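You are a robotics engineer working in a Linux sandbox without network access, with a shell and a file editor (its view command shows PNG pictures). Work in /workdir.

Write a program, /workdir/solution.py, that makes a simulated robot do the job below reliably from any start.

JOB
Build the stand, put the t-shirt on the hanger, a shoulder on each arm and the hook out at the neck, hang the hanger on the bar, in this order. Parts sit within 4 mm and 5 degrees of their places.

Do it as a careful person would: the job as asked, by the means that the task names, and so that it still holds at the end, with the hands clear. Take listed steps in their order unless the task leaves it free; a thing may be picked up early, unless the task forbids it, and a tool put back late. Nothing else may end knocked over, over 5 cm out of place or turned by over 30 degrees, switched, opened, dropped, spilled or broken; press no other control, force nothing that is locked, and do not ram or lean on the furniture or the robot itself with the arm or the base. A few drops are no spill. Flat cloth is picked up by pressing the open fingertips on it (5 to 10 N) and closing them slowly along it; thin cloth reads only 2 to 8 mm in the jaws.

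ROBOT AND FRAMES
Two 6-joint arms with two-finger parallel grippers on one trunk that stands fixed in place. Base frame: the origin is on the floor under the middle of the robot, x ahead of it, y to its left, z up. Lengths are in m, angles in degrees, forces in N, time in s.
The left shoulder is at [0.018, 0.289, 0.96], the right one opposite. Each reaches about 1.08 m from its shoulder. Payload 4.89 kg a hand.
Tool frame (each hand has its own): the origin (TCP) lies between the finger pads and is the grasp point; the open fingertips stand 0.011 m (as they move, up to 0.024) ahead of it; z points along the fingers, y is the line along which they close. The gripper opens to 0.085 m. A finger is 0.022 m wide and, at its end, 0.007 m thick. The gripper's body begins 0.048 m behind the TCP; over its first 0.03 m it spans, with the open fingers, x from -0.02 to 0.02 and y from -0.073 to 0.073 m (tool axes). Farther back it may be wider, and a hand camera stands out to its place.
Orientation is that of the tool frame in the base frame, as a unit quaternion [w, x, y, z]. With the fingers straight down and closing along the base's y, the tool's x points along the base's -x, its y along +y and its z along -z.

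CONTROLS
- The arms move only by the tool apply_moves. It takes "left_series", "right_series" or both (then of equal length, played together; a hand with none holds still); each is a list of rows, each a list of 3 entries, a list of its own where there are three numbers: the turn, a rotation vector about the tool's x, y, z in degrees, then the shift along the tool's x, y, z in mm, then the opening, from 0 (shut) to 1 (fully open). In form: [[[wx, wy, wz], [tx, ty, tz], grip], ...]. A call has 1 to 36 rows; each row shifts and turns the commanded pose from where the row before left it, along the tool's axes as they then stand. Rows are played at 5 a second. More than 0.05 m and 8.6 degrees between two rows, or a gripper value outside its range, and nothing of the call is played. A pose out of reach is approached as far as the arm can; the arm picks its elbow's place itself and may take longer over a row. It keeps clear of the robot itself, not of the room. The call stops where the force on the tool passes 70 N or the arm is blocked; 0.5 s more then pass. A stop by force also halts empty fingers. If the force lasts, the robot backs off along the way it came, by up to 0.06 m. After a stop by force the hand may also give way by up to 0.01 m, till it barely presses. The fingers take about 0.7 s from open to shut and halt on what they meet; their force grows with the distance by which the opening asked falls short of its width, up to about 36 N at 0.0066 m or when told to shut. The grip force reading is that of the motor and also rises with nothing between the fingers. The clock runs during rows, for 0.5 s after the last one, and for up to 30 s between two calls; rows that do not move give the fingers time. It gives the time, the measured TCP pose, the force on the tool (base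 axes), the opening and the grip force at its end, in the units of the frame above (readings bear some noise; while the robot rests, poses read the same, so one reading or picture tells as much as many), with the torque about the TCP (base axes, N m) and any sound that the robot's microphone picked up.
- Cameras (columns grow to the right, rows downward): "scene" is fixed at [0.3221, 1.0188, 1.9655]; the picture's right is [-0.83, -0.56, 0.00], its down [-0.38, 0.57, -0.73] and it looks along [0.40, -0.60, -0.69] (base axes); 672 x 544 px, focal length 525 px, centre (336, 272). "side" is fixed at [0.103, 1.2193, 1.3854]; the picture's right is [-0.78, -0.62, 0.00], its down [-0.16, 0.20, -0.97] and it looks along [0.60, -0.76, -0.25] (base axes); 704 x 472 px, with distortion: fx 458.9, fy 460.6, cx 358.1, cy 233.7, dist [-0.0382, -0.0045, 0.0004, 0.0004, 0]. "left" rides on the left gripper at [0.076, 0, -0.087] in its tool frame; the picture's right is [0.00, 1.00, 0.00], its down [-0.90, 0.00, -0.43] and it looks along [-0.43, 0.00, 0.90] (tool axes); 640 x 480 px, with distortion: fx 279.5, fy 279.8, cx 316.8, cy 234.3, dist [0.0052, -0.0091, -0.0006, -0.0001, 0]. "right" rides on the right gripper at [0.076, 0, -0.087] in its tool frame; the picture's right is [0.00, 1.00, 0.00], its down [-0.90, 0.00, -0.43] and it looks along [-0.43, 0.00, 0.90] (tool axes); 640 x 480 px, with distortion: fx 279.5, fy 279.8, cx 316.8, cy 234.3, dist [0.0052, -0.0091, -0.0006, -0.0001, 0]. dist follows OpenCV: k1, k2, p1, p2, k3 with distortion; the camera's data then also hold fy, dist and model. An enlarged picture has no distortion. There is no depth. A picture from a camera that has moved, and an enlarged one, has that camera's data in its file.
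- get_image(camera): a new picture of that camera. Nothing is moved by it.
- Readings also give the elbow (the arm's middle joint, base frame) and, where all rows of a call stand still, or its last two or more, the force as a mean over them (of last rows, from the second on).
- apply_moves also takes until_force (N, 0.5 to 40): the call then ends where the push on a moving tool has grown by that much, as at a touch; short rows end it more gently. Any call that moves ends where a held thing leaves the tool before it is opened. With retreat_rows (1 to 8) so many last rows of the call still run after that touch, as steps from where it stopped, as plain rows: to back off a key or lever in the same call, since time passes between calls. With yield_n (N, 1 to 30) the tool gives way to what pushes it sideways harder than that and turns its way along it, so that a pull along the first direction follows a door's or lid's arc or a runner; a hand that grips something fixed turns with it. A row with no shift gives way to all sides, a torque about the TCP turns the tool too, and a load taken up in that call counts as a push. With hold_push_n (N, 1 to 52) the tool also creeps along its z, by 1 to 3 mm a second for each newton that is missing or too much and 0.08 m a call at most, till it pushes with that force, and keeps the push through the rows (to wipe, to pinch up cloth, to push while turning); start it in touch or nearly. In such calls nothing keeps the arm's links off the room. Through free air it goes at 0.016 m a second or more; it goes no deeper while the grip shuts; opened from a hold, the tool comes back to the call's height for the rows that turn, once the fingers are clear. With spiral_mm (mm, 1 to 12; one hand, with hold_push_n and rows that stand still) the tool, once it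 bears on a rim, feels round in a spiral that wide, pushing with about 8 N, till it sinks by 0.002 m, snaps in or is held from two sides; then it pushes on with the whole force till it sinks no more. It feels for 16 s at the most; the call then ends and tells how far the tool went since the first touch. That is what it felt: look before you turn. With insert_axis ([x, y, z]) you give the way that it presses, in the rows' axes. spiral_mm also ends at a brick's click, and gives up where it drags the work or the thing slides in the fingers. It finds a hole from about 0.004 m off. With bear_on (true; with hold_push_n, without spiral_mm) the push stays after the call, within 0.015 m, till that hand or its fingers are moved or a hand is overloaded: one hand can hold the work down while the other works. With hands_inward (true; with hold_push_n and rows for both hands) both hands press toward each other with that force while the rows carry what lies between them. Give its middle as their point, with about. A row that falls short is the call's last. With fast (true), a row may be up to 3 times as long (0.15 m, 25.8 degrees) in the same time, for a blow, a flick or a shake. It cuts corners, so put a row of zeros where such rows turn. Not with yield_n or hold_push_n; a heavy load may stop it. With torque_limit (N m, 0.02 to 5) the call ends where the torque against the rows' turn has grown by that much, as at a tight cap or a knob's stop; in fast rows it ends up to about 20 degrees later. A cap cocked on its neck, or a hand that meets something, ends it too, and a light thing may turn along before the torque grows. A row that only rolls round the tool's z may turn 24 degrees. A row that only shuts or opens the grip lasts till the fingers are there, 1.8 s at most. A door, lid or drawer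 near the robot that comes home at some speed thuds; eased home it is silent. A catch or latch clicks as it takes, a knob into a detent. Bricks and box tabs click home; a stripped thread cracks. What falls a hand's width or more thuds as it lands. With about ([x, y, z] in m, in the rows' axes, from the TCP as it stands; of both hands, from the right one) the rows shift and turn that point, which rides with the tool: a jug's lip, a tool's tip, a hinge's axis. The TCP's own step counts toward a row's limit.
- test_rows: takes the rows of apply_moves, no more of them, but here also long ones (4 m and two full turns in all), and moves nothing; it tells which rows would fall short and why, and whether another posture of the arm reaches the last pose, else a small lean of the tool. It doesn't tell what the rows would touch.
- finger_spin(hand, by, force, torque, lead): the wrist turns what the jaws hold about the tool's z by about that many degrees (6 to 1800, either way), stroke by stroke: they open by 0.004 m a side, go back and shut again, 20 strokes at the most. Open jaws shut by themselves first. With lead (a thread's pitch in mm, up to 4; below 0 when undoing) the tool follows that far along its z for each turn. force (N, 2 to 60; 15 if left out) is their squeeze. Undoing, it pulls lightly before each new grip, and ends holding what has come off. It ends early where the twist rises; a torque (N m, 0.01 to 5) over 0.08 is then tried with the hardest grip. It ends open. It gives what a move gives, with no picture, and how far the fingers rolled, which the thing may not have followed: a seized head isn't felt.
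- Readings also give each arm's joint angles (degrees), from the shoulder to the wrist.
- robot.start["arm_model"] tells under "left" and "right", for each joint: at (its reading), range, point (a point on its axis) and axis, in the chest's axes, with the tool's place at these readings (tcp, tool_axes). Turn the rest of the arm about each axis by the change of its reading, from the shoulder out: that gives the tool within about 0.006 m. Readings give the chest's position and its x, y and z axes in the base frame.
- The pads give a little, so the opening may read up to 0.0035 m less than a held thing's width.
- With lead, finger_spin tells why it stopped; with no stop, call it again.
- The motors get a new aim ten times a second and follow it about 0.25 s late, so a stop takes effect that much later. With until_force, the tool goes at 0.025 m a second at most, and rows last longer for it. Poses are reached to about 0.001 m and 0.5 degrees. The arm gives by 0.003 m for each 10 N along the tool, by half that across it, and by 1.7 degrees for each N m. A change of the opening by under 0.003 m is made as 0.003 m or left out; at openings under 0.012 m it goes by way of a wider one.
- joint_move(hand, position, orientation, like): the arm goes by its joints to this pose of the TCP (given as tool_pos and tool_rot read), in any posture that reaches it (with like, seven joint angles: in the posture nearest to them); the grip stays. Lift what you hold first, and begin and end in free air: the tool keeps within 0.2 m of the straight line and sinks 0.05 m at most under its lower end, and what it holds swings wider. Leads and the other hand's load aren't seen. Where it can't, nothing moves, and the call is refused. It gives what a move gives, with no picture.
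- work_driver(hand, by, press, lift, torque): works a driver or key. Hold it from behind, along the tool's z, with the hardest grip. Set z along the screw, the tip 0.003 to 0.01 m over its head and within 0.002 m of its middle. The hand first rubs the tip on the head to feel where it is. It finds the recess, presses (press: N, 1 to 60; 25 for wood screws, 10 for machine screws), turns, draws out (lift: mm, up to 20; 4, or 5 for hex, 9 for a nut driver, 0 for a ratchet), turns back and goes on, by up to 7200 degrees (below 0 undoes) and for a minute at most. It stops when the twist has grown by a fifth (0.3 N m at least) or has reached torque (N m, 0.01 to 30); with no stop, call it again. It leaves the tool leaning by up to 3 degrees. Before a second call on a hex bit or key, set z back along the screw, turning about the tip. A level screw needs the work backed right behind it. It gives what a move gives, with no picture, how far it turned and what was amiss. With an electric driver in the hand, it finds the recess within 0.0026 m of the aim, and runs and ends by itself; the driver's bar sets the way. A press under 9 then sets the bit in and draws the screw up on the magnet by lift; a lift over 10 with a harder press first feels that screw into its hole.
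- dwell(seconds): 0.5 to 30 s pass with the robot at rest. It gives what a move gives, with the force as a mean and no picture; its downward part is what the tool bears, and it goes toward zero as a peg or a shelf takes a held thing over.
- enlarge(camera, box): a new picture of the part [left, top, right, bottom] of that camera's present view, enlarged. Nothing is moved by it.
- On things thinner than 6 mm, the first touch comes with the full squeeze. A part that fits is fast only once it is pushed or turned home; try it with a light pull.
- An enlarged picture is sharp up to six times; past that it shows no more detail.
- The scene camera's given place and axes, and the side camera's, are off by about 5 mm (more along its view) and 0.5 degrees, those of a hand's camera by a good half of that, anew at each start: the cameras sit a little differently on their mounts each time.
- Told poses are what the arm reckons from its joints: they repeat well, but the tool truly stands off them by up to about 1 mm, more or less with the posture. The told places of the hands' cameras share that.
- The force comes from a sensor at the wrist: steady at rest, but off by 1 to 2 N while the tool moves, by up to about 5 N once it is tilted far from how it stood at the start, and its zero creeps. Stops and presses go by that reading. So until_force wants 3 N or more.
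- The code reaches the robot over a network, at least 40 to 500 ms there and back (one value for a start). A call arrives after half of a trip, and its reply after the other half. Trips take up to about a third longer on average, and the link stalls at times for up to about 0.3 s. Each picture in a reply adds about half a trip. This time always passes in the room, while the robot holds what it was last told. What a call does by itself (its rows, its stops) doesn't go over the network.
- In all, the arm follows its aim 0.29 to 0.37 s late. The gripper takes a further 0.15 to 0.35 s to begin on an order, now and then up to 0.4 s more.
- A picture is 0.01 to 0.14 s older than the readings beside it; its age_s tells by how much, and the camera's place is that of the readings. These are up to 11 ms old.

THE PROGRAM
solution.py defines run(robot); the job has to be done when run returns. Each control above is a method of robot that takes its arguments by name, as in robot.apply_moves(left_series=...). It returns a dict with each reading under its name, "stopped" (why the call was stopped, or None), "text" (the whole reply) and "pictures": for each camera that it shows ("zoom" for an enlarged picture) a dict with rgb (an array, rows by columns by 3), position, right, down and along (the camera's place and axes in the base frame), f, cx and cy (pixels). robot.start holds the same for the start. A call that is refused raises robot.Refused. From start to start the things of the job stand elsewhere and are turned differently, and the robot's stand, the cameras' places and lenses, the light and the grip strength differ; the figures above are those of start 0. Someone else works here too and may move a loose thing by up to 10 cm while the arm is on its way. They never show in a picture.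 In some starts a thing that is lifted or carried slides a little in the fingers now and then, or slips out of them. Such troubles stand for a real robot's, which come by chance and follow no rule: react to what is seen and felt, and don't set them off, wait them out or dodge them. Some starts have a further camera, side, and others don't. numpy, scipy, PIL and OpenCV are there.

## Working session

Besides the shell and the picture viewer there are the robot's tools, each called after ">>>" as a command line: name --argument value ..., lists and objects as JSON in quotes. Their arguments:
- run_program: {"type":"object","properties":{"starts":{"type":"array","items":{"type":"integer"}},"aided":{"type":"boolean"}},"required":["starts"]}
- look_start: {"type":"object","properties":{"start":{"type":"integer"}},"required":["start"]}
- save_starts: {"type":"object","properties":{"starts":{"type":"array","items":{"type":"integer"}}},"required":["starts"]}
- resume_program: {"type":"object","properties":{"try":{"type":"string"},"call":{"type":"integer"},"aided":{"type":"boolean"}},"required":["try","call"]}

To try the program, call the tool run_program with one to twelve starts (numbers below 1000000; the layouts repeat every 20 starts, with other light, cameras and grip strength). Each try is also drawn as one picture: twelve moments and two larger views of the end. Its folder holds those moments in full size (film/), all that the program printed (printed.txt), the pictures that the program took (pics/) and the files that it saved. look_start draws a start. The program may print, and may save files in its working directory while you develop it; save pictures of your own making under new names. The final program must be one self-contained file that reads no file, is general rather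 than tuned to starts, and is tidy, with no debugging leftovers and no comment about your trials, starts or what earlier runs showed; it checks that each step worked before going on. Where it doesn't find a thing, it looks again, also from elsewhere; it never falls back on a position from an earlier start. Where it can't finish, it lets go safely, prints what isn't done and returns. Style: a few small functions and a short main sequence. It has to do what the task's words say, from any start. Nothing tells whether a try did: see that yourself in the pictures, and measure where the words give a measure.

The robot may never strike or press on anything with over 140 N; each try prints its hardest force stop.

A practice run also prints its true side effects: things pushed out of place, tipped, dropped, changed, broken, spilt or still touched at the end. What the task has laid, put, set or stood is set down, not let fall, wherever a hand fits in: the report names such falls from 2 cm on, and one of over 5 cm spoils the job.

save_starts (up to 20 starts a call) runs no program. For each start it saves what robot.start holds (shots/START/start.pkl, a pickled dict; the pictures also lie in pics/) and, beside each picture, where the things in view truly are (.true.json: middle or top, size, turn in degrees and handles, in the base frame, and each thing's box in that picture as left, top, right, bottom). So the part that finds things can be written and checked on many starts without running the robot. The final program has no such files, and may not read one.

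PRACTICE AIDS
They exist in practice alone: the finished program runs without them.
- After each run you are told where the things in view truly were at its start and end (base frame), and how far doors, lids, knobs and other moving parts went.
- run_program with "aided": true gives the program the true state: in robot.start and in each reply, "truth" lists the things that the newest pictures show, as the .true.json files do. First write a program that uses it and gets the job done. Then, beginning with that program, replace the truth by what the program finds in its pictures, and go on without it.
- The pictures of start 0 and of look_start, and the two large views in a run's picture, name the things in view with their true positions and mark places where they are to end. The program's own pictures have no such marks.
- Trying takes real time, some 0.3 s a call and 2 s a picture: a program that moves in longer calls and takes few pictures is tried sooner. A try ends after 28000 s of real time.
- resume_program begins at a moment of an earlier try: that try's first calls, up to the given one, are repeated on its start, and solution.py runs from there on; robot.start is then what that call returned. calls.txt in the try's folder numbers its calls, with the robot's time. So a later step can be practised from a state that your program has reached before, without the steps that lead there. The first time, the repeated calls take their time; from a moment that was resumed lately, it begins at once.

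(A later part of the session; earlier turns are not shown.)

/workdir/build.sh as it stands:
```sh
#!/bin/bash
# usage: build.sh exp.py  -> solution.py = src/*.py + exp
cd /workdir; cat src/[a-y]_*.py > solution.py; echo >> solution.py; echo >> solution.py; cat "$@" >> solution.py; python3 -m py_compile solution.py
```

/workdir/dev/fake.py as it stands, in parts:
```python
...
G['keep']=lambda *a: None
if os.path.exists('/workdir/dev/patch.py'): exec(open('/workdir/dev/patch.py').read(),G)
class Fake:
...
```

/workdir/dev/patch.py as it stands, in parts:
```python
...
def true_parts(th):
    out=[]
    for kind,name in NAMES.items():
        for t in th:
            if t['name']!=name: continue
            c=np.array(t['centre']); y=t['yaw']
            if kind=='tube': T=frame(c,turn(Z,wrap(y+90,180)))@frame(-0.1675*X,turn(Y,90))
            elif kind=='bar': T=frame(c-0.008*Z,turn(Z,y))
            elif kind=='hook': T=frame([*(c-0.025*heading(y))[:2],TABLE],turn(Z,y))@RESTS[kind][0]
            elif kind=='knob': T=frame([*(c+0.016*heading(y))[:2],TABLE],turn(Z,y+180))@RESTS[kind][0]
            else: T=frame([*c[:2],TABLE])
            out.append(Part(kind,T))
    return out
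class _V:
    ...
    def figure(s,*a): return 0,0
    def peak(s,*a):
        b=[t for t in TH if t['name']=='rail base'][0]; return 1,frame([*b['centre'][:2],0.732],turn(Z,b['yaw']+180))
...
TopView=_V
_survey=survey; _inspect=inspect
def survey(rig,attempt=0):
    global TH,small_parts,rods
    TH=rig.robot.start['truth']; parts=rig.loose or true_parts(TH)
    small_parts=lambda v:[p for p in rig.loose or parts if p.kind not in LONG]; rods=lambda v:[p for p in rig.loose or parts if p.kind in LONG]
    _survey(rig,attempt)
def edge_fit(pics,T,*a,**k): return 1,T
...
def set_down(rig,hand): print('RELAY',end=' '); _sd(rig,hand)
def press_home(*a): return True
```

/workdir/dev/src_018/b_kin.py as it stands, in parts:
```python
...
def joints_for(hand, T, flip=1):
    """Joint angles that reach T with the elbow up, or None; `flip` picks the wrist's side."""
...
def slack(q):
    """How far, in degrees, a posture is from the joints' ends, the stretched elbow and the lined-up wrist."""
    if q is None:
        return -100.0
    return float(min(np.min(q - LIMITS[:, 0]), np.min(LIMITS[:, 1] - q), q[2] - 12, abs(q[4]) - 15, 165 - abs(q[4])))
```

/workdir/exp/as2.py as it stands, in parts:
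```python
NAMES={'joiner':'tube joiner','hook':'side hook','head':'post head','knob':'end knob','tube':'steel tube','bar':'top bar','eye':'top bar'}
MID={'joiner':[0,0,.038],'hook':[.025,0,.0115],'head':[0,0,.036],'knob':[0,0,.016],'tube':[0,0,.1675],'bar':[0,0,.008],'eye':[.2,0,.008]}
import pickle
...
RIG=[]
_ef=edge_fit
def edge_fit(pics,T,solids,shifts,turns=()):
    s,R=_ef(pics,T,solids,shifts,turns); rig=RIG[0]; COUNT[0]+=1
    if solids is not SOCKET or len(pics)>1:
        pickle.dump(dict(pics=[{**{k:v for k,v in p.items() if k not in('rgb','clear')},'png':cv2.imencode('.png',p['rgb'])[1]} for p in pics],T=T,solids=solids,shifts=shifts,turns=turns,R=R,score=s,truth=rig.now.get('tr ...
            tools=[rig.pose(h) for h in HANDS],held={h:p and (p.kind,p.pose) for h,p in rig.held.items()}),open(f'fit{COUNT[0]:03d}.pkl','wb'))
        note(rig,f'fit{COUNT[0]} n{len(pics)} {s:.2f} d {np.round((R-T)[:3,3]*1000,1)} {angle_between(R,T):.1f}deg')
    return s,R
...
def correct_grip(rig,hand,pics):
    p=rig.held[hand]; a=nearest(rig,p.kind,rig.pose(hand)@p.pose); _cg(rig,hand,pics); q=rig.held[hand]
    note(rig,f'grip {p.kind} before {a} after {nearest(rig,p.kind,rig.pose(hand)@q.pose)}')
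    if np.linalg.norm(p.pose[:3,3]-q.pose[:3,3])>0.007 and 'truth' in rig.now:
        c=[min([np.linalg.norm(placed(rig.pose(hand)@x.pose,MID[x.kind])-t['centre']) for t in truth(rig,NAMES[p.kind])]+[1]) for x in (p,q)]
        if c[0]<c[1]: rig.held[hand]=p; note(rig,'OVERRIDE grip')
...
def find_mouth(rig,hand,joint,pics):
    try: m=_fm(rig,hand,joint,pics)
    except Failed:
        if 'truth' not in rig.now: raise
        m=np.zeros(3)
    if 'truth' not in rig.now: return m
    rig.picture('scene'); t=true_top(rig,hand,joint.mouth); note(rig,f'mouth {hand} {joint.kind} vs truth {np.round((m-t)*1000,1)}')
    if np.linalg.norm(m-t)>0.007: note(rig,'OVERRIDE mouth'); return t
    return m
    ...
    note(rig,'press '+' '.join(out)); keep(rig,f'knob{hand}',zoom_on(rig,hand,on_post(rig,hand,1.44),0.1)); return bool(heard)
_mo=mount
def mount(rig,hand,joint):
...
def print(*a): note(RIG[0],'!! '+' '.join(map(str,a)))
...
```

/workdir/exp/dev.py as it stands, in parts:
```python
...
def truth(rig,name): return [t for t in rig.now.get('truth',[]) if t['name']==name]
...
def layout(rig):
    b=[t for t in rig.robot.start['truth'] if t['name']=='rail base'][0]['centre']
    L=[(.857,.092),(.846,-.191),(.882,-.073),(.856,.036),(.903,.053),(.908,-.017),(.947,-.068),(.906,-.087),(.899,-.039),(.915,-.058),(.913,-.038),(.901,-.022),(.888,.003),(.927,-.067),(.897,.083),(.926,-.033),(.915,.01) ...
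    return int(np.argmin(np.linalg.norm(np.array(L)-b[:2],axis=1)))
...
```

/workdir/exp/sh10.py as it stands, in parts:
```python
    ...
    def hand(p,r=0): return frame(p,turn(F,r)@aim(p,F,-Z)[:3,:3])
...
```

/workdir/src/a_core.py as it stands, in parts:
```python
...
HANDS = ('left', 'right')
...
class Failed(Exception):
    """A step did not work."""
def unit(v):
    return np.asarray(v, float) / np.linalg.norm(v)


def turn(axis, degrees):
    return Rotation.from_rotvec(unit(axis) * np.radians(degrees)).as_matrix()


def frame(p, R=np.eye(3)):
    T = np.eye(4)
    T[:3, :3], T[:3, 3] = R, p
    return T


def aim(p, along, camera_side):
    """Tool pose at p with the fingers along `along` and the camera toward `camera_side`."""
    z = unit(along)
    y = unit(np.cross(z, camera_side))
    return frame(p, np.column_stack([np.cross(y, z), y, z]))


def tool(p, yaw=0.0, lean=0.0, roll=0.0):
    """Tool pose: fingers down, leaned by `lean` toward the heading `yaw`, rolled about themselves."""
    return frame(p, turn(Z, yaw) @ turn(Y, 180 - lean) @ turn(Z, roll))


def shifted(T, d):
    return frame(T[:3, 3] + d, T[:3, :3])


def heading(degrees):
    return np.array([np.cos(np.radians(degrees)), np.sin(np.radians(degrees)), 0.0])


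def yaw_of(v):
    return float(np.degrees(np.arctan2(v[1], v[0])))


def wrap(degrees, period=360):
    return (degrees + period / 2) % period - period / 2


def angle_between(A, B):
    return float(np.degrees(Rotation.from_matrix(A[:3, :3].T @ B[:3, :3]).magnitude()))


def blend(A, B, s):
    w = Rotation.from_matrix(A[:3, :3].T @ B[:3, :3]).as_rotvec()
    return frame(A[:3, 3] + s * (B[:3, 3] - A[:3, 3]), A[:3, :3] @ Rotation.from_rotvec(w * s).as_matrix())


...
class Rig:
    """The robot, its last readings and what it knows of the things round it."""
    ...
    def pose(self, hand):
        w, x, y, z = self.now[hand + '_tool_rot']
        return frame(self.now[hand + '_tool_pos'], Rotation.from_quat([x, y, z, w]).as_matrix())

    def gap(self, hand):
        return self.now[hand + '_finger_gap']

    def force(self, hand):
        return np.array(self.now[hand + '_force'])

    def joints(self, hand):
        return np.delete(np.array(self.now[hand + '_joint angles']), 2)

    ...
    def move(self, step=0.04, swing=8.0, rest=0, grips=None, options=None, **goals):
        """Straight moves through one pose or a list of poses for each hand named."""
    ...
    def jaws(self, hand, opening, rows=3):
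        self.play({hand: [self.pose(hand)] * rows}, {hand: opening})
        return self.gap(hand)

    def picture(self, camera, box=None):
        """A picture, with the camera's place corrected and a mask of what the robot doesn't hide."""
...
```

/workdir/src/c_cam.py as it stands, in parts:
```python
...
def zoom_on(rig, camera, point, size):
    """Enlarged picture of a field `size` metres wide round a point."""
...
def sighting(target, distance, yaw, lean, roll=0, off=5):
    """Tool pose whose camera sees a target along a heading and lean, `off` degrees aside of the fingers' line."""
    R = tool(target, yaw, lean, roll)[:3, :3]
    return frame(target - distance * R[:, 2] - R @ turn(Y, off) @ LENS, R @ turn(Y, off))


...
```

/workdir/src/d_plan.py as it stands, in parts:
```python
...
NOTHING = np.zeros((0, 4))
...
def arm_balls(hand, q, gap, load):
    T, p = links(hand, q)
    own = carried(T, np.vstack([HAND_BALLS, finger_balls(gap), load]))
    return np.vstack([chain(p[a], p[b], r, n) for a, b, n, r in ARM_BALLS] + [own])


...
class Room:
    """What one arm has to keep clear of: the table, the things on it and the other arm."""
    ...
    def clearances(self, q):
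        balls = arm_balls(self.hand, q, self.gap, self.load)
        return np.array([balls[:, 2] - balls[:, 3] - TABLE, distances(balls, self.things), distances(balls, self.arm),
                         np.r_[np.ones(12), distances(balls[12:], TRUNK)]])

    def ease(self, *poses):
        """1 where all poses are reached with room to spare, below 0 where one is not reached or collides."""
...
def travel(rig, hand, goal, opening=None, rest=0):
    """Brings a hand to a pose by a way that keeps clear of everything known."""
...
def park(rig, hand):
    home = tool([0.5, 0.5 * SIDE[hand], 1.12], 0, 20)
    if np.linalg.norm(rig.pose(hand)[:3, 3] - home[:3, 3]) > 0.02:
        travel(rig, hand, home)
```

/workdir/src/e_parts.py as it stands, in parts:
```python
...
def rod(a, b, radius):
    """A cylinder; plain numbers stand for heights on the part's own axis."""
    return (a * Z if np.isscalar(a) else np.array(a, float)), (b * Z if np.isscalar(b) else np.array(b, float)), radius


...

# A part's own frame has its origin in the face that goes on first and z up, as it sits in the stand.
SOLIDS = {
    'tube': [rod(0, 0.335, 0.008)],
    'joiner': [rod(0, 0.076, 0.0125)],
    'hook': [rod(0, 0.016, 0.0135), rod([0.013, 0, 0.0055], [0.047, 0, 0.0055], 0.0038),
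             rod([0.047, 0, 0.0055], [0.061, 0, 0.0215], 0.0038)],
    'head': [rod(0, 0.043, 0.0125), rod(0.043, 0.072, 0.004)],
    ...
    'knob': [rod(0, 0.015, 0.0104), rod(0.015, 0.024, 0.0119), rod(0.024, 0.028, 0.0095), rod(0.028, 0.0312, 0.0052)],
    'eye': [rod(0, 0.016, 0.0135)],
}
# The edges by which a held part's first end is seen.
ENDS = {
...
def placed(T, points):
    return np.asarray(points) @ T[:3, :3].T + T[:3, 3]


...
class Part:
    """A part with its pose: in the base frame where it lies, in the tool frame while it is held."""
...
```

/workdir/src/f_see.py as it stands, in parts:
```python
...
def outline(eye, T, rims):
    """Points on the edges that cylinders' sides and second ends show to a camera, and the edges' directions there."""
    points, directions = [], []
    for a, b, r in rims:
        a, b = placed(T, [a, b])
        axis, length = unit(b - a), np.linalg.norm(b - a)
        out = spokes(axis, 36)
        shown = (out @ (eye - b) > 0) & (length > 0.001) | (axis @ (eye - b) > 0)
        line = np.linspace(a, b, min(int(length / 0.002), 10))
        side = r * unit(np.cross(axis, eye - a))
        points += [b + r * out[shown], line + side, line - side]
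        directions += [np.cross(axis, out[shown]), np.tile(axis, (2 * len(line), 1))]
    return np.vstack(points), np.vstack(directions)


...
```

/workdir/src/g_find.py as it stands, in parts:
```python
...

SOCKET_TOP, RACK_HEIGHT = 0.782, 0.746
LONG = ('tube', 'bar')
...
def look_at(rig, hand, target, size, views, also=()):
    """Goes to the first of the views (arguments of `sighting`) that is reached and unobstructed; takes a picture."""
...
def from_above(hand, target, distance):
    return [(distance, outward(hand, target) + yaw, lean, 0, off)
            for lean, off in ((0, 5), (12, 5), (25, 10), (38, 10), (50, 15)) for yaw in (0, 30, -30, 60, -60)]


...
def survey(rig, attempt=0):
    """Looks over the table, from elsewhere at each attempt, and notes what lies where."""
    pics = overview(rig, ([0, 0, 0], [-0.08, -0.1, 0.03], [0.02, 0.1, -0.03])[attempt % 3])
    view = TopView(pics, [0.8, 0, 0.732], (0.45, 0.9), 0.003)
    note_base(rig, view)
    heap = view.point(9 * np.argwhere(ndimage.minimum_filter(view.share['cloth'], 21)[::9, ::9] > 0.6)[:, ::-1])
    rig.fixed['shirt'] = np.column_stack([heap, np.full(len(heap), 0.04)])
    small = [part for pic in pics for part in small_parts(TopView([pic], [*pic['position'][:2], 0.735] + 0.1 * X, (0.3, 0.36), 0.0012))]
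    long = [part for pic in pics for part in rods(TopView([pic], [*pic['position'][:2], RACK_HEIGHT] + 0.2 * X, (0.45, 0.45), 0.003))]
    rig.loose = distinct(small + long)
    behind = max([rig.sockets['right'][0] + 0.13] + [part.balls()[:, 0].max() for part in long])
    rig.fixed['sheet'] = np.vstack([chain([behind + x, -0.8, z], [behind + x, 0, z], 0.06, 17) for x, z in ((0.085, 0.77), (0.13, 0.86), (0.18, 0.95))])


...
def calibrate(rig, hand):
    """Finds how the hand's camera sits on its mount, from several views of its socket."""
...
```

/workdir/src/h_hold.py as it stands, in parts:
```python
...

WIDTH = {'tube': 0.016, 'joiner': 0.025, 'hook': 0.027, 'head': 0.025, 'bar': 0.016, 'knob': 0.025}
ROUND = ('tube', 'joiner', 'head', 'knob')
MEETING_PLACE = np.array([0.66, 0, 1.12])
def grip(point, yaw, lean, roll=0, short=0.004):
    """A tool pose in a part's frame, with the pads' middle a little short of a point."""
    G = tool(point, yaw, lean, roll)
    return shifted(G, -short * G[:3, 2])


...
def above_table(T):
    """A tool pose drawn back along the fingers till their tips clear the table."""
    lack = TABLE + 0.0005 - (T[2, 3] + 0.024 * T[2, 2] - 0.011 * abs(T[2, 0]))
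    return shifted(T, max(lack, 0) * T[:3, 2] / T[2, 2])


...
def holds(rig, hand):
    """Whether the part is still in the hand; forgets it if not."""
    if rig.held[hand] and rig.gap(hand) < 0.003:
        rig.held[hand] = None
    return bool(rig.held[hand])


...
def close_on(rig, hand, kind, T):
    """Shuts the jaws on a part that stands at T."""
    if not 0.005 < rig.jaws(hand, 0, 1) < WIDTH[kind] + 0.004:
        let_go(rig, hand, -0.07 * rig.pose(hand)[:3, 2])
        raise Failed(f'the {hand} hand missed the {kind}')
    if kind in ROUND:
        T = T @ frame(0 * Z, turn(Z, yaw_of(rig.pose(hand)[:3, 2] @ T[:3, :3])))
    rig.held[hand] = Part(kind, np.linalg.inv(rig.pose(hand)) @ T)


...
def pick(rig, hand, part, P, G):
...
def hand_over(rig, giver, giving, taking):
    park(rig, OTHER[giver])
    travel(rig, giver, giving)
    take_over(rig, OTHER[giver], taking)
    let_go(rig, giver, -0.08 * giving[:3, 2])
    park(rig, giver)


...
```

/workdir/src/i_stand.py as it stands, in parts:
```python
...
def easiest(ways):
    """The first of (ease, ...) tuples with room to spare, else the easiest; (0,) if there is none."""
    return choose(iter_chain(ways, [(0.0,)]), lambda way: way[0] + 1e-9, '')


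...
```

View /tmp/m1.png

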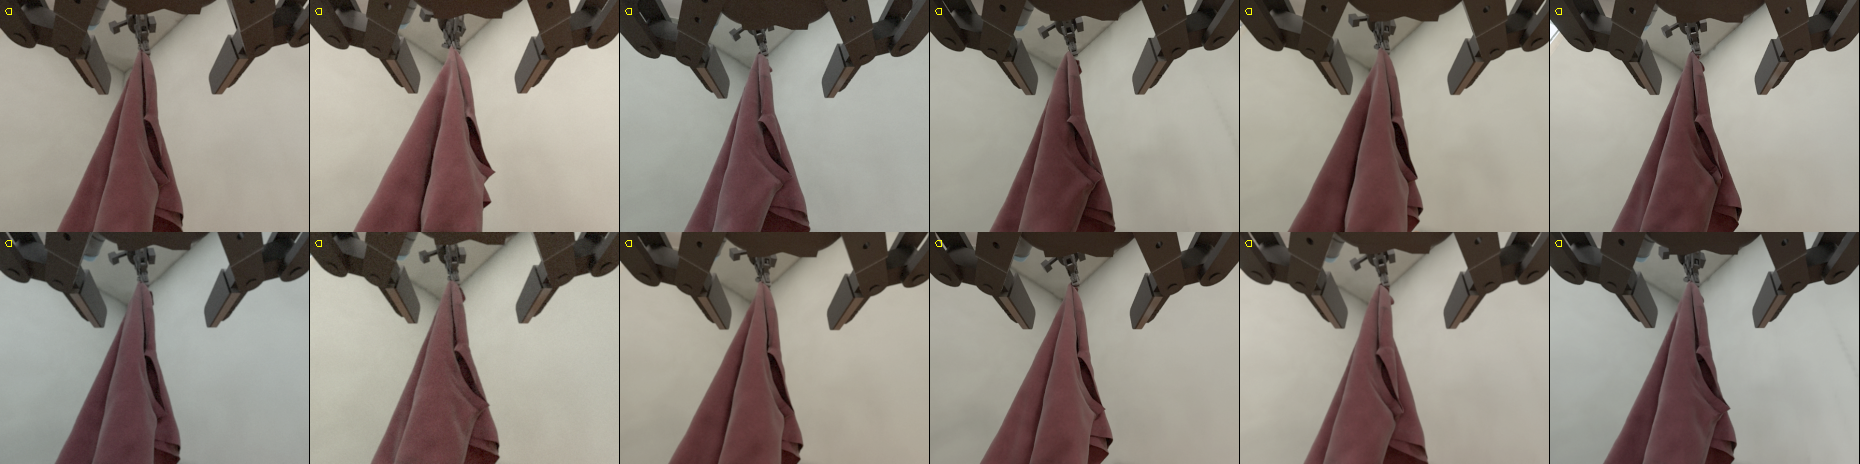

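```bash
cd /workdir && python3 - <<'E'
def sub(f,a,b):
    s=open(f).read(); assert a in s,(f,a); open(f,'w').write(s.replace(a,b))
sub('src/e_parts.py',"# A part's own frame has","""# The hanger's wire as (x, z) from the middle of its stem; the hook opens toward x.
HANGER_ARM = [(0, -0.011), (0.048, -0.037), (0.17, -0.087), (0.18, -0.094), (0.183, -0.104), (0.179, -0.115), (0.168, -0.1215)]
HANGER_HOOK = [(0, -0.011), (0, 0.01), (-0.022, 0.042), (-0.0235, 0.054), (-0.018, 0.067), (-0.007, 0.074), (0.005, 0.074),
               (0.016, 0.068), (0.022, 0.056), (0.022, 0.046)]
HANGER_LINES = [[(x, -0.1215) for x in (-0.168, -0.056, 0.056, 0.168)], HANGER_ARM, [(-x, z) for x, z in HANGER_ARM], HANGER_HOOK]

# A part's own frame has""")
sub('src/e_parts.py',"    'eye': [rod(0, 0.016, 0.0135)],\n","""    'eye': [rod(0, 0.016, 0.0135)],
    'hanger': [rod([a[0], 0, a[1]], [b[0], 0, b[1]], 0.0025) for line in HANGER_LINES for a, b in zip(line, line[1:])],
""")
sub('src/f_see.py',"        shown = (out @ (eye - b) > 0) & (length > 0.001) | (axis @ (eye - b) > 0)\n","        shown = ((out @ (eye - b) > 0) & (length > 0.001) | (axis @ (eye - b) > 0)) & (r > 0.003)\n")
sub('src/h_hold.py',"'knob': 0.025}","'knob': 0.025, 'hanger': 0.005}")
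sub('src/h_hold.py',"if not 0.005 < rig.jaws","if not 0.003 < rig.jaws")
sub('src/g_find.py',"    behind = max(","""    note_hanger(rig, TopView(pics, [0.9, 0, HANGER_HEIGHT], (0.4, 0.9), 0.003))
    behind = max(""")
sub('src/g_find.py',"SOCKET_TOP, RACK_HEIGHT = 0.782, 0.746","SOCKET_TOP, RACK_HEIGHT, HANGER_HEIGHT = 0.782, 0.746, 0.7425")
sub('src/g_find.py',"def survey(",'''def note_hanger(rig, view):
    strokes = [((a[0], -a[2] - 0.03), (b[0], -b[2] - 0.03), 0.004) for a, b, _ in SOLIDS['hanger']]
    score, T = view.peak(*view.figure('pink', strokes, range(0, 360, 3)))
    if score > 0.12:
        rig.loose.append(Part('hanger', T @ frame(-0.03 * Y, turn(X, 90)), score))


def survey(''')
E
cat > src/j_shirt.py <<'E'


# ---------------------------------------------------------------- the hanger

STEM_GRIP = grip(0 * Z, 90, 90, short=0.002)


def bar_grips():
    """Grips on the hanger's lower bar, from the face that lies up."""
    for lean, slant, x, side in product((20, 35, 5, 45), (0, 20, -20, 35, -35), (0, 0.11, -0.11), (1, -1)):
        along = unit([np.tan(np.radians(slant)), -1, np.tan(np.radians(lean))])
        yield aim(np.array([x, 0, -0.1215]) - 0.004 * along, along, side * X)


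def hanger_meetings(rig, G):
    """(ease, giver's pose, taker's pose) of the ways to pass the hanger from the left hand's grip G to the right hand."""
    for yaw, lean, roll in product((65, 75, 55, 85), (90, 105, 120), (0, 45, -45, 90, -90, 135, -135)):
        taking = tool(MEETING_PLACE, yaw, lean, roll)
        giving = taking @ np.linalg.inv(STEM_GRIP) @ G
        if slack(q := joints_for('left', giving)) > 10 and slack(joints_for('left', shifted(giving, -0.08 * giving[:3, 2]))) > 0:
            room = Room(rig, 'right', gap=0.04, beside=arm_balls('left', q, 0.005, NOTHING))
            yield room.ease(taking, shifted(taking, -0.07 * taking[:3, 2])), giving, taking


def hanger_plans(rig, part):
    room = Room(rig, 'left', gap=0.03, beside=NOTHING, without=[part])
    for G in bar_grips():
        T = above_table(part.pose @ G)
        if (ease := room.ease(T, shifted(T, 0.08 * Z))) > 0:
            G = np.linalg.inv(part.pose) @ T
            yield min(ease, easiest(hanger_meetings(rig, G))[0]), G


def fetch_hanger(rig):
    """Gets the hanger into the right hand, held by its stem, and measures how it sits there."""
    if not holds(rig, 'left'):
        part = next((p for p in rig.loose if p.kind == 'hanger'), None)
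        if not part:
            raise Failed('the hanger is not in sight')
        spot = placed(part.pose, -0.04 * Z)
        pic = look_at(rig, 'left', spot, 0.6, from_above('left', spot, 0.36))
        score, P = edge_fit([pic], part.pose, SOLIDS['hanger'], [0.02 * X, 0.02 * Y], [6 * Z])
        rig.loose[rig.loose.index(part)] = part = Part('hanger', P)
        ease, *plan = easiest(hanger_plans(rig, part))
        if score < 0.3 or not ease:
            raise Failed('the hanger is not to be had where it was seen')
        pick(rig, 'left', part, P, *plan)
    ease, *poses = easiest(hanger_meetings(rig, np.linalg.inv(rig.held['left'].pose)))
    hand_over(rig, 'left', *poses)
    measure_hanger(rig)


def measure_hanger(rig):
    T = tool([0.68, -0.05, 1.15], 10, 90, 120)
    travel(rig, 'right', T)
    P = T @ rig.held['right'].pose
    tip = placed(P, [0.06, 0, -0.08])
    views = [(0.3, yaw, lean, 0, 10) for yaw in (-60, -50, -70) for lean in (65, 50, 80)]
    pics = [rig.picture('right'), look_at(rig, 'left', tip, 0.5, views)]
    x, y, z = P[:3, :3].T
    score, P = edge_fit(pics, P, SOLIDS['hanger'], [0.003 * y, 0.003 * z], [7 * y, 7 * z])
    score, P = edge_fit(pics, P, SOLIDS['hanger'], [0.002 * y, 0.002 * z], [5 * x, 2 * y, 2 * z])
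    park(rig, 'left')
    if score > 0.25:
        rig.held['right'] = Part('hanger', np.linalg.inv(rig.pose('right')) @ P)
E
cat > exp/sh13.py <<'E'
def shirt(rig): return truth(rig,'t-shirt')[0]
def tell(rig,m):
    s=truth(rig,'t-shirt'); note(rig,f"{m} gaps {rig.gap('left')} {rig.gap('right')} F {rig.force('left')} {rig.force('right')} Tq {rig.now['right_torque']} neck {s and s[0]['neck']} own {s and s[0]['own_corners'][2:]} {[(t['yaw'],t['tilt']) for t in truth(rig,'hanger')]}")
def mv(rig,**a):
    for h in HANDS:
        if h in a:
            at=rig.pose(h)
            for T in (a[h] if isinstance(a[h],list) else [a[h]]):
                for s in np.linspace(0.1,1,6):
                    q=joints_for(h,blend(at,T,s))
                    if slack(q)<0: raise Failed(f'{h} no reach {q} {T[:3,3]}')
                at=T
    s=rig.move(**{'step':0.048,'swing':8.5,**a})
    if s: raise Failed(s)
NOSE=np.array([0.166,0,-0.104]); APEX=np.array([0,0,-0.011]); ARMDIR=unit([0.17,0,-0.076])
def shirt_test(rig,n):
    lat,deep,tau,psi_end,tau_end,top={1:(.010,.012,20,95,0,42),10:(.014,.012,20,85,0,48),11:(.007,.016,20,95,-15,48),16:(.010,.020,27,85,-15,52),
        5:(.010,.012,12,105,0,48),12:(.014,.018,20,95,0,52),13:(.010,.006,20,80,0,45),18:(.007,.012,27,95,0,55)}.get(n,(.01,.012,20,95,0,45))
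    f=85; F,L=heading(f),heading(f+90)
    def hold(point,local,psi,tau):
        R=turn(F,-tau)@turn(Z,f-180)@turn(Y,psi); return frame(point-R@local,R)@np.linalg.inv(rig.held['right'].pose)
    def snap(name,M,cams=('right','scene'),size=0.6):
        for c in cams: keep(rig,f'{name}_{c}',rig.picture(c) if c in HANDS else zoom_on(rig,c,M,size))
        tell(rig,name)
    survey(rig)
    for h in HANDS: calibrate(rig,h); park(rig,h)
    t=truth(rig,'hanger') or [t for t in rig.robot.start['truth'] if t['name']=='hanger']; t=t[0]
    H=frame(np.r_[t['centre'][:2],HANGER_HEIGHT]+0.024*heading(t['yaw']+90),turn(Z,t['yaw']+180)@turn(X,-90))
    seen=[p for p in rig.loose if p.kind=='hanger']
    note(rig,f"hanger seen {[(p.score,(p.pose-H)[:3,3],angle_between(p.pose,H)) for p in seen]}")
    if not seen or np.linalg.norm((seen[0].pose-H)[:3,3])>0.015 or angle_between(seen[0].pose,H)>5: rig.loose=[p for p in rig.loose if p.kind!='hanger']+[Part('hanger',H)]
    fetch_hanger(rig)
    D=STEM_GRIP@rig.held['right'].pose; note(rig,f"in hand {D[:3,3]} {np.degrees(Rotation.from_matrix(D[:3,:3]).as_rotvec())}")
    p=np.array([t for t in rig.robot.start['truth'] if t['name']=='t-shirt'][0]['corners'][0])
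    C=np.array([0.58,0.12,1.42]); N=C+0.064*heading(f-135)-0.316*Z
    view=lambda N,d: sighting(N,0.24,f+d,75,110,5)
    travel(rig,'right',view(N,-45))
    T=tool([p[0],p[1],0.85],135); travel(rig,'left',T,0.6)
    mv(rig,left=shifted(T,-0.106*Z)); rig.jaws('left',0,1)
    top_pose=lambda d: tool(C,f-65+d,15,22)
    mv(rig,left=[shifted(T,0.15*Z),tool(C+[0,0.22,0],70,8),top_pose(0)],rest=8)
    rig.picture('right')
    d=wrap(f-135-yaw_of(np.array(shirt(rig)['neck'])-C)); note(rig,f'turn {d}')
    if abs(d)>8: mv(rig,left=top_pose(d),swing=4,rest=6)
    else: d=0
    TL0=top_pose(d)
    for attempt in range(2):
        snap(f'a{attempt}',N,('right',)); mv(rig,right=view(N,-15),rest=1); snap(f'b{attempt}',N,('right',))
        N=np.array(shirt(rig)['neck']); up=Z*np.cos(np.radians(25))+L*np.sin(np.radians(25)); lf=np.cross(up,F)
        at=lambda a,s,l: N+a*F+s*up+l*lf
        mv(rig,right=[hold(at(-0.11,0.05,lat),NOSE,135,tau/2),hold(at(-0.045,0.03,lat),NOSE,145,tau)]); snap(f'c{attempt}',N,('scene','left'),0.35)
        mv(rig,right=[hold(at(deep,0,lat),NOSE,145,tau),hold(at(deep+0.006,-0.015,lat-0.012),NOSE,140,tau)],step=0.015); snap(f'd{attempt}',N,('scene','left'),0.35)
        E=at(-0.005,-0.058,0)
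        mv(rig,right=[hold(at(deep+0.012,-0.06,lat-0.008),NOSE,128,tau),hold(E-0.015*Z,APEX+0.135*ARMDIR,118,tau*0.6)],step=0.015); snap(f'e{attempt}',N,('scene','right'),0.45)
        def sleeve(S,r,el): return frame(S+r*(F*np.cos(np.radians(el))+Z*np.sin(np.radians(el))),turn(L,(90-el)*0.4)@TL0[:3,:3])
        S1=E-0.02*Z-0.03*F; S2=E-0.08*F+0.02*Z
        mv(rig,right=[hold(S1,APEX+0.07*ARMDIR,(118+psi_end)/2,tau_end),hold(S2,APEX,psi_end,tau_end)],left=[sleeve(S1,0.39,70),sleeve(S2,0.40,psi_end-42)],step=0.02); snap(f'f{attempt}',S2)
        S=np.array([C[0],-0.2,1.26]); r=0.44; psi=55; el=psi-36
        f0=rig.force('left')
        mv(rig,right=hold(S,APEX,psi,0),left=sleeve(S,r,el),step=0.03); snap(f'g{attempt}',S+0.15*F,('right','scene','side'),0.8)
        pull=lambda: np.linalg.norm(rig.force('left')-f0)
        while pull()<top-3 and r<0.75 and rig.gap('left')>0.0007:
            if r>0.535 and pull()<4: break
            r+=0.05 if pull()<10 else 0.03 if pull()<top-15 else 0.012
            mv(rig,left=sleeve(S,r,el),step=0.02); tell(rig,f'r {r:.3f}')
        if pull()>15: break
        if rig.gap('left')<0.0007 or attempt: return
        mv(rig,right=[hold(S2,APEX,psi_end,0),hold(E-0.12*F+0.12*Z,NOSE,130,0),view(N,-45)],left=[sleeve(S2,0.38,60),TL0,TL0],rest=6); lat=0.02-lat+0.002
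    M=S+0.15*F; snap('h',M,('right','scene','side'))
    mv(rig,right=hold(S,APEX,el+22,0),swing=4); snap('i',M,('right','scene','side'))
    mv(rig,right=hold(S+0.03*Z,APEX,0,0),left=sleeve(S+0.03*Z,r,el),swing=4); snap('j',M,('right','scene','side'))
    S=S+0.03*Z
    mv(rig,left=[sleeve(S,0.42,5),sleeve(S,0.30,-15)],step=0.03); snap('k',M,('right','scene','side'),0.8)
    rig.jaws('left',0.6,1)
    mv(rig,left=[shifted(rig.pose('left'),[0,0.07,0.05]),tool([0.5,0.4,1.3],-40,40)],right=[hold(S+[0.08,0.1,0.03],APEX,0,0)]*2,rest=3); snap('z',S+[0.08,0.1,-0.15],('right','left','scene','side'),0.9)
_run=run
def run(robot):
    rig=Rig(robot); n=layout(rig)
    if n in (0,4,6,19): return _run(robot)
    RIG.append(rig)
    try: shirt_test(rig,n)
    except Failed as e: note(rig,f'!! {e}')
E
python3 - <<'E'
s=open('/workdir/exp/as2.py').read()
s=s.replace("def edge_fit(pics,T,solids,shifts,turns=()):\n    s,R=_ef(pics,T,solids,shifts,turns)","def edge_fit(pics,T,solids,shifts,turns=(),trust=0.01):\n    s,R=_ef(pics,T,solids,shifts,turns,trust)")
a=s.index('def press_home'); b=s.index('_mo=mount')
s=s[:a]+'''_po=press_on
def press_on(rig,hand,goal):
    z=rig.pose(hand)[2,3]; f=rig.force(hand); r=_po(rig,hand,goal); note(rig,f"press {r} went {(z-rig.pose(hand)[2,3])*1000:.1f} F {rig.force(hand)-f}"); return r
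'''+s[b:]
s=s.replace("'eye':'top bar'}","'eye':'top bar','hanger':'hanger'}").replace("'eye':[.2,0,.008]}","'eye':[.2,0,.008],'hanger':[0,0,-.024]}")
s=s.replace("if np.linalg.norm(m-t)>0.007: note","if np.linalg.norm(m-t)>0.7: note").replace(">0.007 and 'truth' in rig.now",">0.7 and 'truth' in rig.now")
open('/workdir/exp/as2.py','w').write(s)
p=open('/workdir/dev/patch.py').read()
p+='''
def note_hanger(rig,view): pass
if 'tell' in globals():
    def tell(rig,m):
        print(m,[round(slack(rig.joints(h))) for h in HANDS],end=' ')
        r=Room(rig,'right',load=NOTHING); c=r.clearances(rig.joints('right')).min(1)
        if c.min()<0.01: print('CLOSE',c.round(3),end=' ')
    def note(rig,m):
        if '!!' in m: print(m)
    def shirt(rig): return {'neck':np.array([0.58,0.12,1.42])+0.064*heading(-50)-0.316*Z}
    def keep(*a): pass
    _force=Rig.force
    Rig.force=lambda s,h: np.array([0,max(0,np.linalg.norm(s.pose('left')[:3,3]-s.pose('right')[:3,3])-0.42)*200,0])
'''
open('/workdir/dev/patch.py','w').write(p)
E
./build.sh exp/dev.py exp/as2.py exp/sh13.py && python3 dev/fake.py 1 10 11 16 5 12 13 18 2>&1 | cut -c1-420
```

```text
1 
run:1560 > note:49 > print:1466 > note:49 > print:1466 > note:49 > print:1466 > note:49 > print:1466 > note:49 > print:1466 > note:49 > print:1466 > note:49 > print:1466 > note:49 > print:1466 > note:49 > print:1466 > note:49 > print:1466 > note:49 > print:1466 > note:49 > print:1466 > note:49 > print:1466 > note:49 > print:1466 > note:49 > print:1466 > note:49 > print:1466 > note:49 > print:1466 > note:49 > print:14
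10 
run:1560 > note:49 > print:1466 > note:49 > print:1466 > note:49 > print:1466 > note:49 > print:1466 > note:49 > print:1466 > note:49 > print:1466 > note:49 > print:1466 > note:49 > print:1466 > note:49 > print:1466 > note:49 > print:1466 > note:49 > print:1466 > note:49 > print:1466 > note:49 > print:1466 > note:49 > print:1466 > note:49 > print:1466 > note:49 > print:1466 > note:49 > print:1466 > note:49 > print:14
11 
run:1560 > note:49 > print:1466 > note:49 > print:1466 > note:49 > print:1466 > note:49 > print:1466 > note:49 > print:1466 > note:49 > print:1466 > note:49 > print:1466 > note:49 > print:1466 > note:49 > print:1466 > note:49 > print:1466 > note:49 > print:1466 > note:49 > print:1466 > note:49 > print:1466 > note:49 > print:1466 > note:49 > print:1466 > note:49 > print:1466 > note:49 > print:1466 > note:49 > print:14
16 
run:1560 > note:49 > print:1466 > note:49 > print:1466 > note:49 > print:1466 > note:49 > print:1466 > note:49 > print:1466 > note:49 > print:1466 > note:49 > print:1466 > note:49 > print:1466 > note:49 > print:1466 > note:49 > print:1466 > note:49 > print:1466 > note:49 > print:1466 > note:49 > print:1466 > note:49 > print:1466 > note:49 > print:1466 > note:49 > print:1466 > note:49 > print:1466 > note:49 > print:14
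5 
run:1560 > note:49 > print:1466 > note:49 > print:1466 > note:49 > print:1466 > note:49 > print:1466 > note:49 > print:1466 > note:49 > print:1466 > note:49 > print:1466 > note:49 > print:1466 > note:49 > print:1466 > note:49 > print:1466 > note:49 > print:1466 > note:49 > print:1466 > note:49 > print:1466 > note:49 > print:1466 > note:49 > print:1466 > note:49 > print:1466 > note:49 > print:1466 > note:49 > print:14
12 
run:1560 > note:49 > print:1466 > note:49 > print:1466 > note:49 > print:1466 > note:49 > print:1466 > note:49 > print:1466 > note:49 > print:1466 > note:49 > print:1466 > note:49 > print:1466 > note:49 > print:1466 > note:49 > print:1466 > note:49 > print:1466 > note:49 > print:1466 > note:49 > print:1466 > note:49 > print:1466 > note:49 > print:1466 > note:49 > print:1466 > note:49 > print:1466 > note:49 > print:14
13 
run:1560 > note:49 > print:1466 > note:49 > print:1466 > note:49 > print:1466 > note:49 > print:1466 > note:49 > print:1466 > note:49 > print:1466 > note:49 > print:1466 > note:49 > print:1466 > note:49 > print:1466 > note:49 > print:1466 > note:49 > print:1466 > note:49 > print:1466 > note:49 > print:1466 > note:49 > print:1466 > note:49 > print:1466 > note:49 > print:1466 > note:49 > print:1466 > note:49 > print:14
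18 
run:1560 > note:49 > print:1466 > note:49 > print:1466 > note:49 > print:1466 > note:49 > print:1466 > note:49 > print:1466 > note:49 > print:1466 > note:49 > print:1466 > note:49 > print:1466 > note:49 > print:1466 > note:49 > print:1466 > note:49 > print:1466 > note:49 > print:1466 > note:49 > print:1466 > note:49 > print:1466 > note:49 > print:1466 > note:49 > print:1466 > note:49 > print:1466 > note:49 > print:14
```

```bash
cd /workdir && sed -i "s/^if 'tell' in globals():/if 'tell' in globals():\n    import builtins; print=builtins.print/" dev/patch.py && python3 dev/fake.py 1 10 11 16 5 12 13 18 2>&1 | cut -c1-420
```

```text
1 ok 60.7 calls 19 cpu 0 !! the hanger is not to be had where it was seen

10 ok 61.1 calls 19 cpu 0 !! the hanger is not to be had where it was seen

11 ok 60.7 calls 19 cpu 0 !! the hanger is not to be had where it was seen

16 ok 60.7 calls 19 cpu 0 !! the hanger is not to be had where it was seen

5 ok 61.3 calls 19 cpu 0 !! the hanger is not to be had where it was seen

12 ok 60.9 calls 19 cpu 0 !! the hanger is not to be had where it was seen

13 ok 61.5 calls 19 cpu 0 !! the hanger is not to be had where it was seen

18 ok 61.1 calls 19 cpu 0 !! the hanger is not to be had where it was seen
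```

```bash
cd /workdir && sed -i "s/@turn(X,-90))/@turn(X,90))/" exp/sh13.py && ./build.sh exp/dev.py exp/as2.py exp/sh13.py && python3 dev/fake.py 1 10 11 16 5 12 13 18 2>&1 | cut -c1-520
```

```text
1 
run:1559 > shirt_test:1510 > fetch_hanger:1361 > pick:1444 > nearest:1409 KeyError('hanger')
10 
run:1559 > shirt_test:1510 > fetch_hanger:1361 > pick:1444 > nearest:1409 KeyError('hanger')
11 
run:1559 > shirt_test:1510 > fetch_hanger:1361 > pick:1444 > nearest:1409 KeyError('hanger')
16 
run:1559 > shirt_test:1510 > fetch_hanger:1361 > pick:1444 > nearest:1409 KeyError('hanger')
5 
run:1559 > shirt_test:1510 > fetch_hanger:1361 > pick:1444 > nearest:1409 KeyError('hanger')
12 
run:1559 > shirt_test:1510 > fetch_hanger:1361 > pick:1444 > nearest:1409 KeyError('hanger')
13 
run:1559 > shirt_test:1510 > fetch_hanger:1361 > pick:1444 > nearest:1409 KeyError('hanger')
18 
run:1559 > shirt_test:1510 > fetch_hanger:1361 > pick:1444 > nearest:1409 KeyError('hanger')
```

```bash
cd /workdir && sed -i "1s/'bar':'top bar'}/'bar':'top bar','eye':'top bar','hanger':'hanger'}/; s/for kind,name in NAMES.items():/for kind,name in list(NAMES.items())[:6]:/" dev/patch.py && python3 dev/fake.py 1 10 11 16 5 12 13 18 2>&1 | cut -c1-520
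```

```text
1 ok 131.0 calls 50 cpu 1 haL-123/107 haR-0/90 a0 [4, 33] b0 [4, 3] c0 [4, 7] d0 [4, 10] e0 [4, 24] f0 [20, 33] g0 [32, 41] r 0.490 [26, 41] r 0.520 [21, 41] r 0.550 [15, 41] r 0.562 [13, 41] r 0.574 [9, 41] r 0.586 [5, 41] !! left no reach [-18.819  24.439  11.228  39.974  64.723 -16.442] [0.629 0.363 1.455]

10 ok 131.9 calls 49 cpu 1 haL-123/107 haR-0/90 a0 [4, 33] b0 [4, 3] c0 [4, 6] d0 [4, 9] e0 [4, 24] f0 [38, 33] g0 [32, 41] r 0.490 [26, 41] r 0.520 [21, 41] r 0.550 [15, 41] r 0.580 [7, 41] r 0.592 [2, 41] !! left no reach [-18.771  24.303  11.517  40.15   64.727 -16.39 ] [0.63  0.369 1.457]

11 ok 131.1 calls 49 cpu 1 haL-123/107 haR-0/90 a0 [4, 33] b0 [4, 3] c0 [4, 7] d0 [4, 10] e0 [4, 24] f0 [20, 36] g0 [32, 41] r 0.490 [26, 41] r 0.520 [21, 41] r 0.550 [15, 41] r 0.580 [7, 41] r 0.592 [2, 41] !! left no reach [-18.771  24.303  11.517  40.15   64.727 -16.39 ] [0.63  0.369 1.457]

16 ok 112.9 calls 39 cpu 1 haL-123/107 haR-0/90 a0 [4, 33] b0 [4, 3] !! right no reach [ 23.095  38.353 116.472 274.834 114.81  131.376] [ 0.572 -0.166  1.135]

5 ok 120.2 calls 42 cpu 1 haL-123/107 haR-0/90 a0 [4, 33] b0 [4, 3] c0 [4, 18] d0 [4, 21] e0 [4, 32] !! left no reach [10.635 32.98   5.633 52.394 88.585  9.912] [0.654 0.165 1.428]

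12 ok 130.0 calls 48 cpu 1 haL-123/107 haR-0/90 a0 [4, 33] b0 [4, 3] c0 [4, 6] d0 [4, 10] e0 [4, 24] f0 [20, 33] g0 [32, 41] r 0.490 [26, 41] r 0.520 [21, 41] r 0.550 [15, 41] r 0.580 [7, 41] !! left no reach [-18.936  24.796  10.47   39.518  64.714 -16.572] [0.63  0.375 1.459]

13 ok 131.3 calls 49 cpu 1 haL-123/107 haR-0/90 a0 [4, 33] b0 [4, 3] c0 [4, 7] d0 [4, 9] e0 [4, 24] f0 [45, 33] g0 [32, 41] r 0.490 [26, 41] r 0.520 [21, 41] r 0.550 [15, 41] r 0.580 [7, 41] r 0.592 [2, 41] !! left no reach [-18.771  24.303  11.517  40.15   64.727 -16.39 ] [0.63  0.369 1.457]

18 ok 112.3 calls 39 cpu 1 haL-123/107 haR-0/90 a0 [4, 33] b0 [4, 3] !! right no reach [ 22.904  38.307 116.17  274.442 114.644 131.482] [ 0.575 -0.167  1.136]
```

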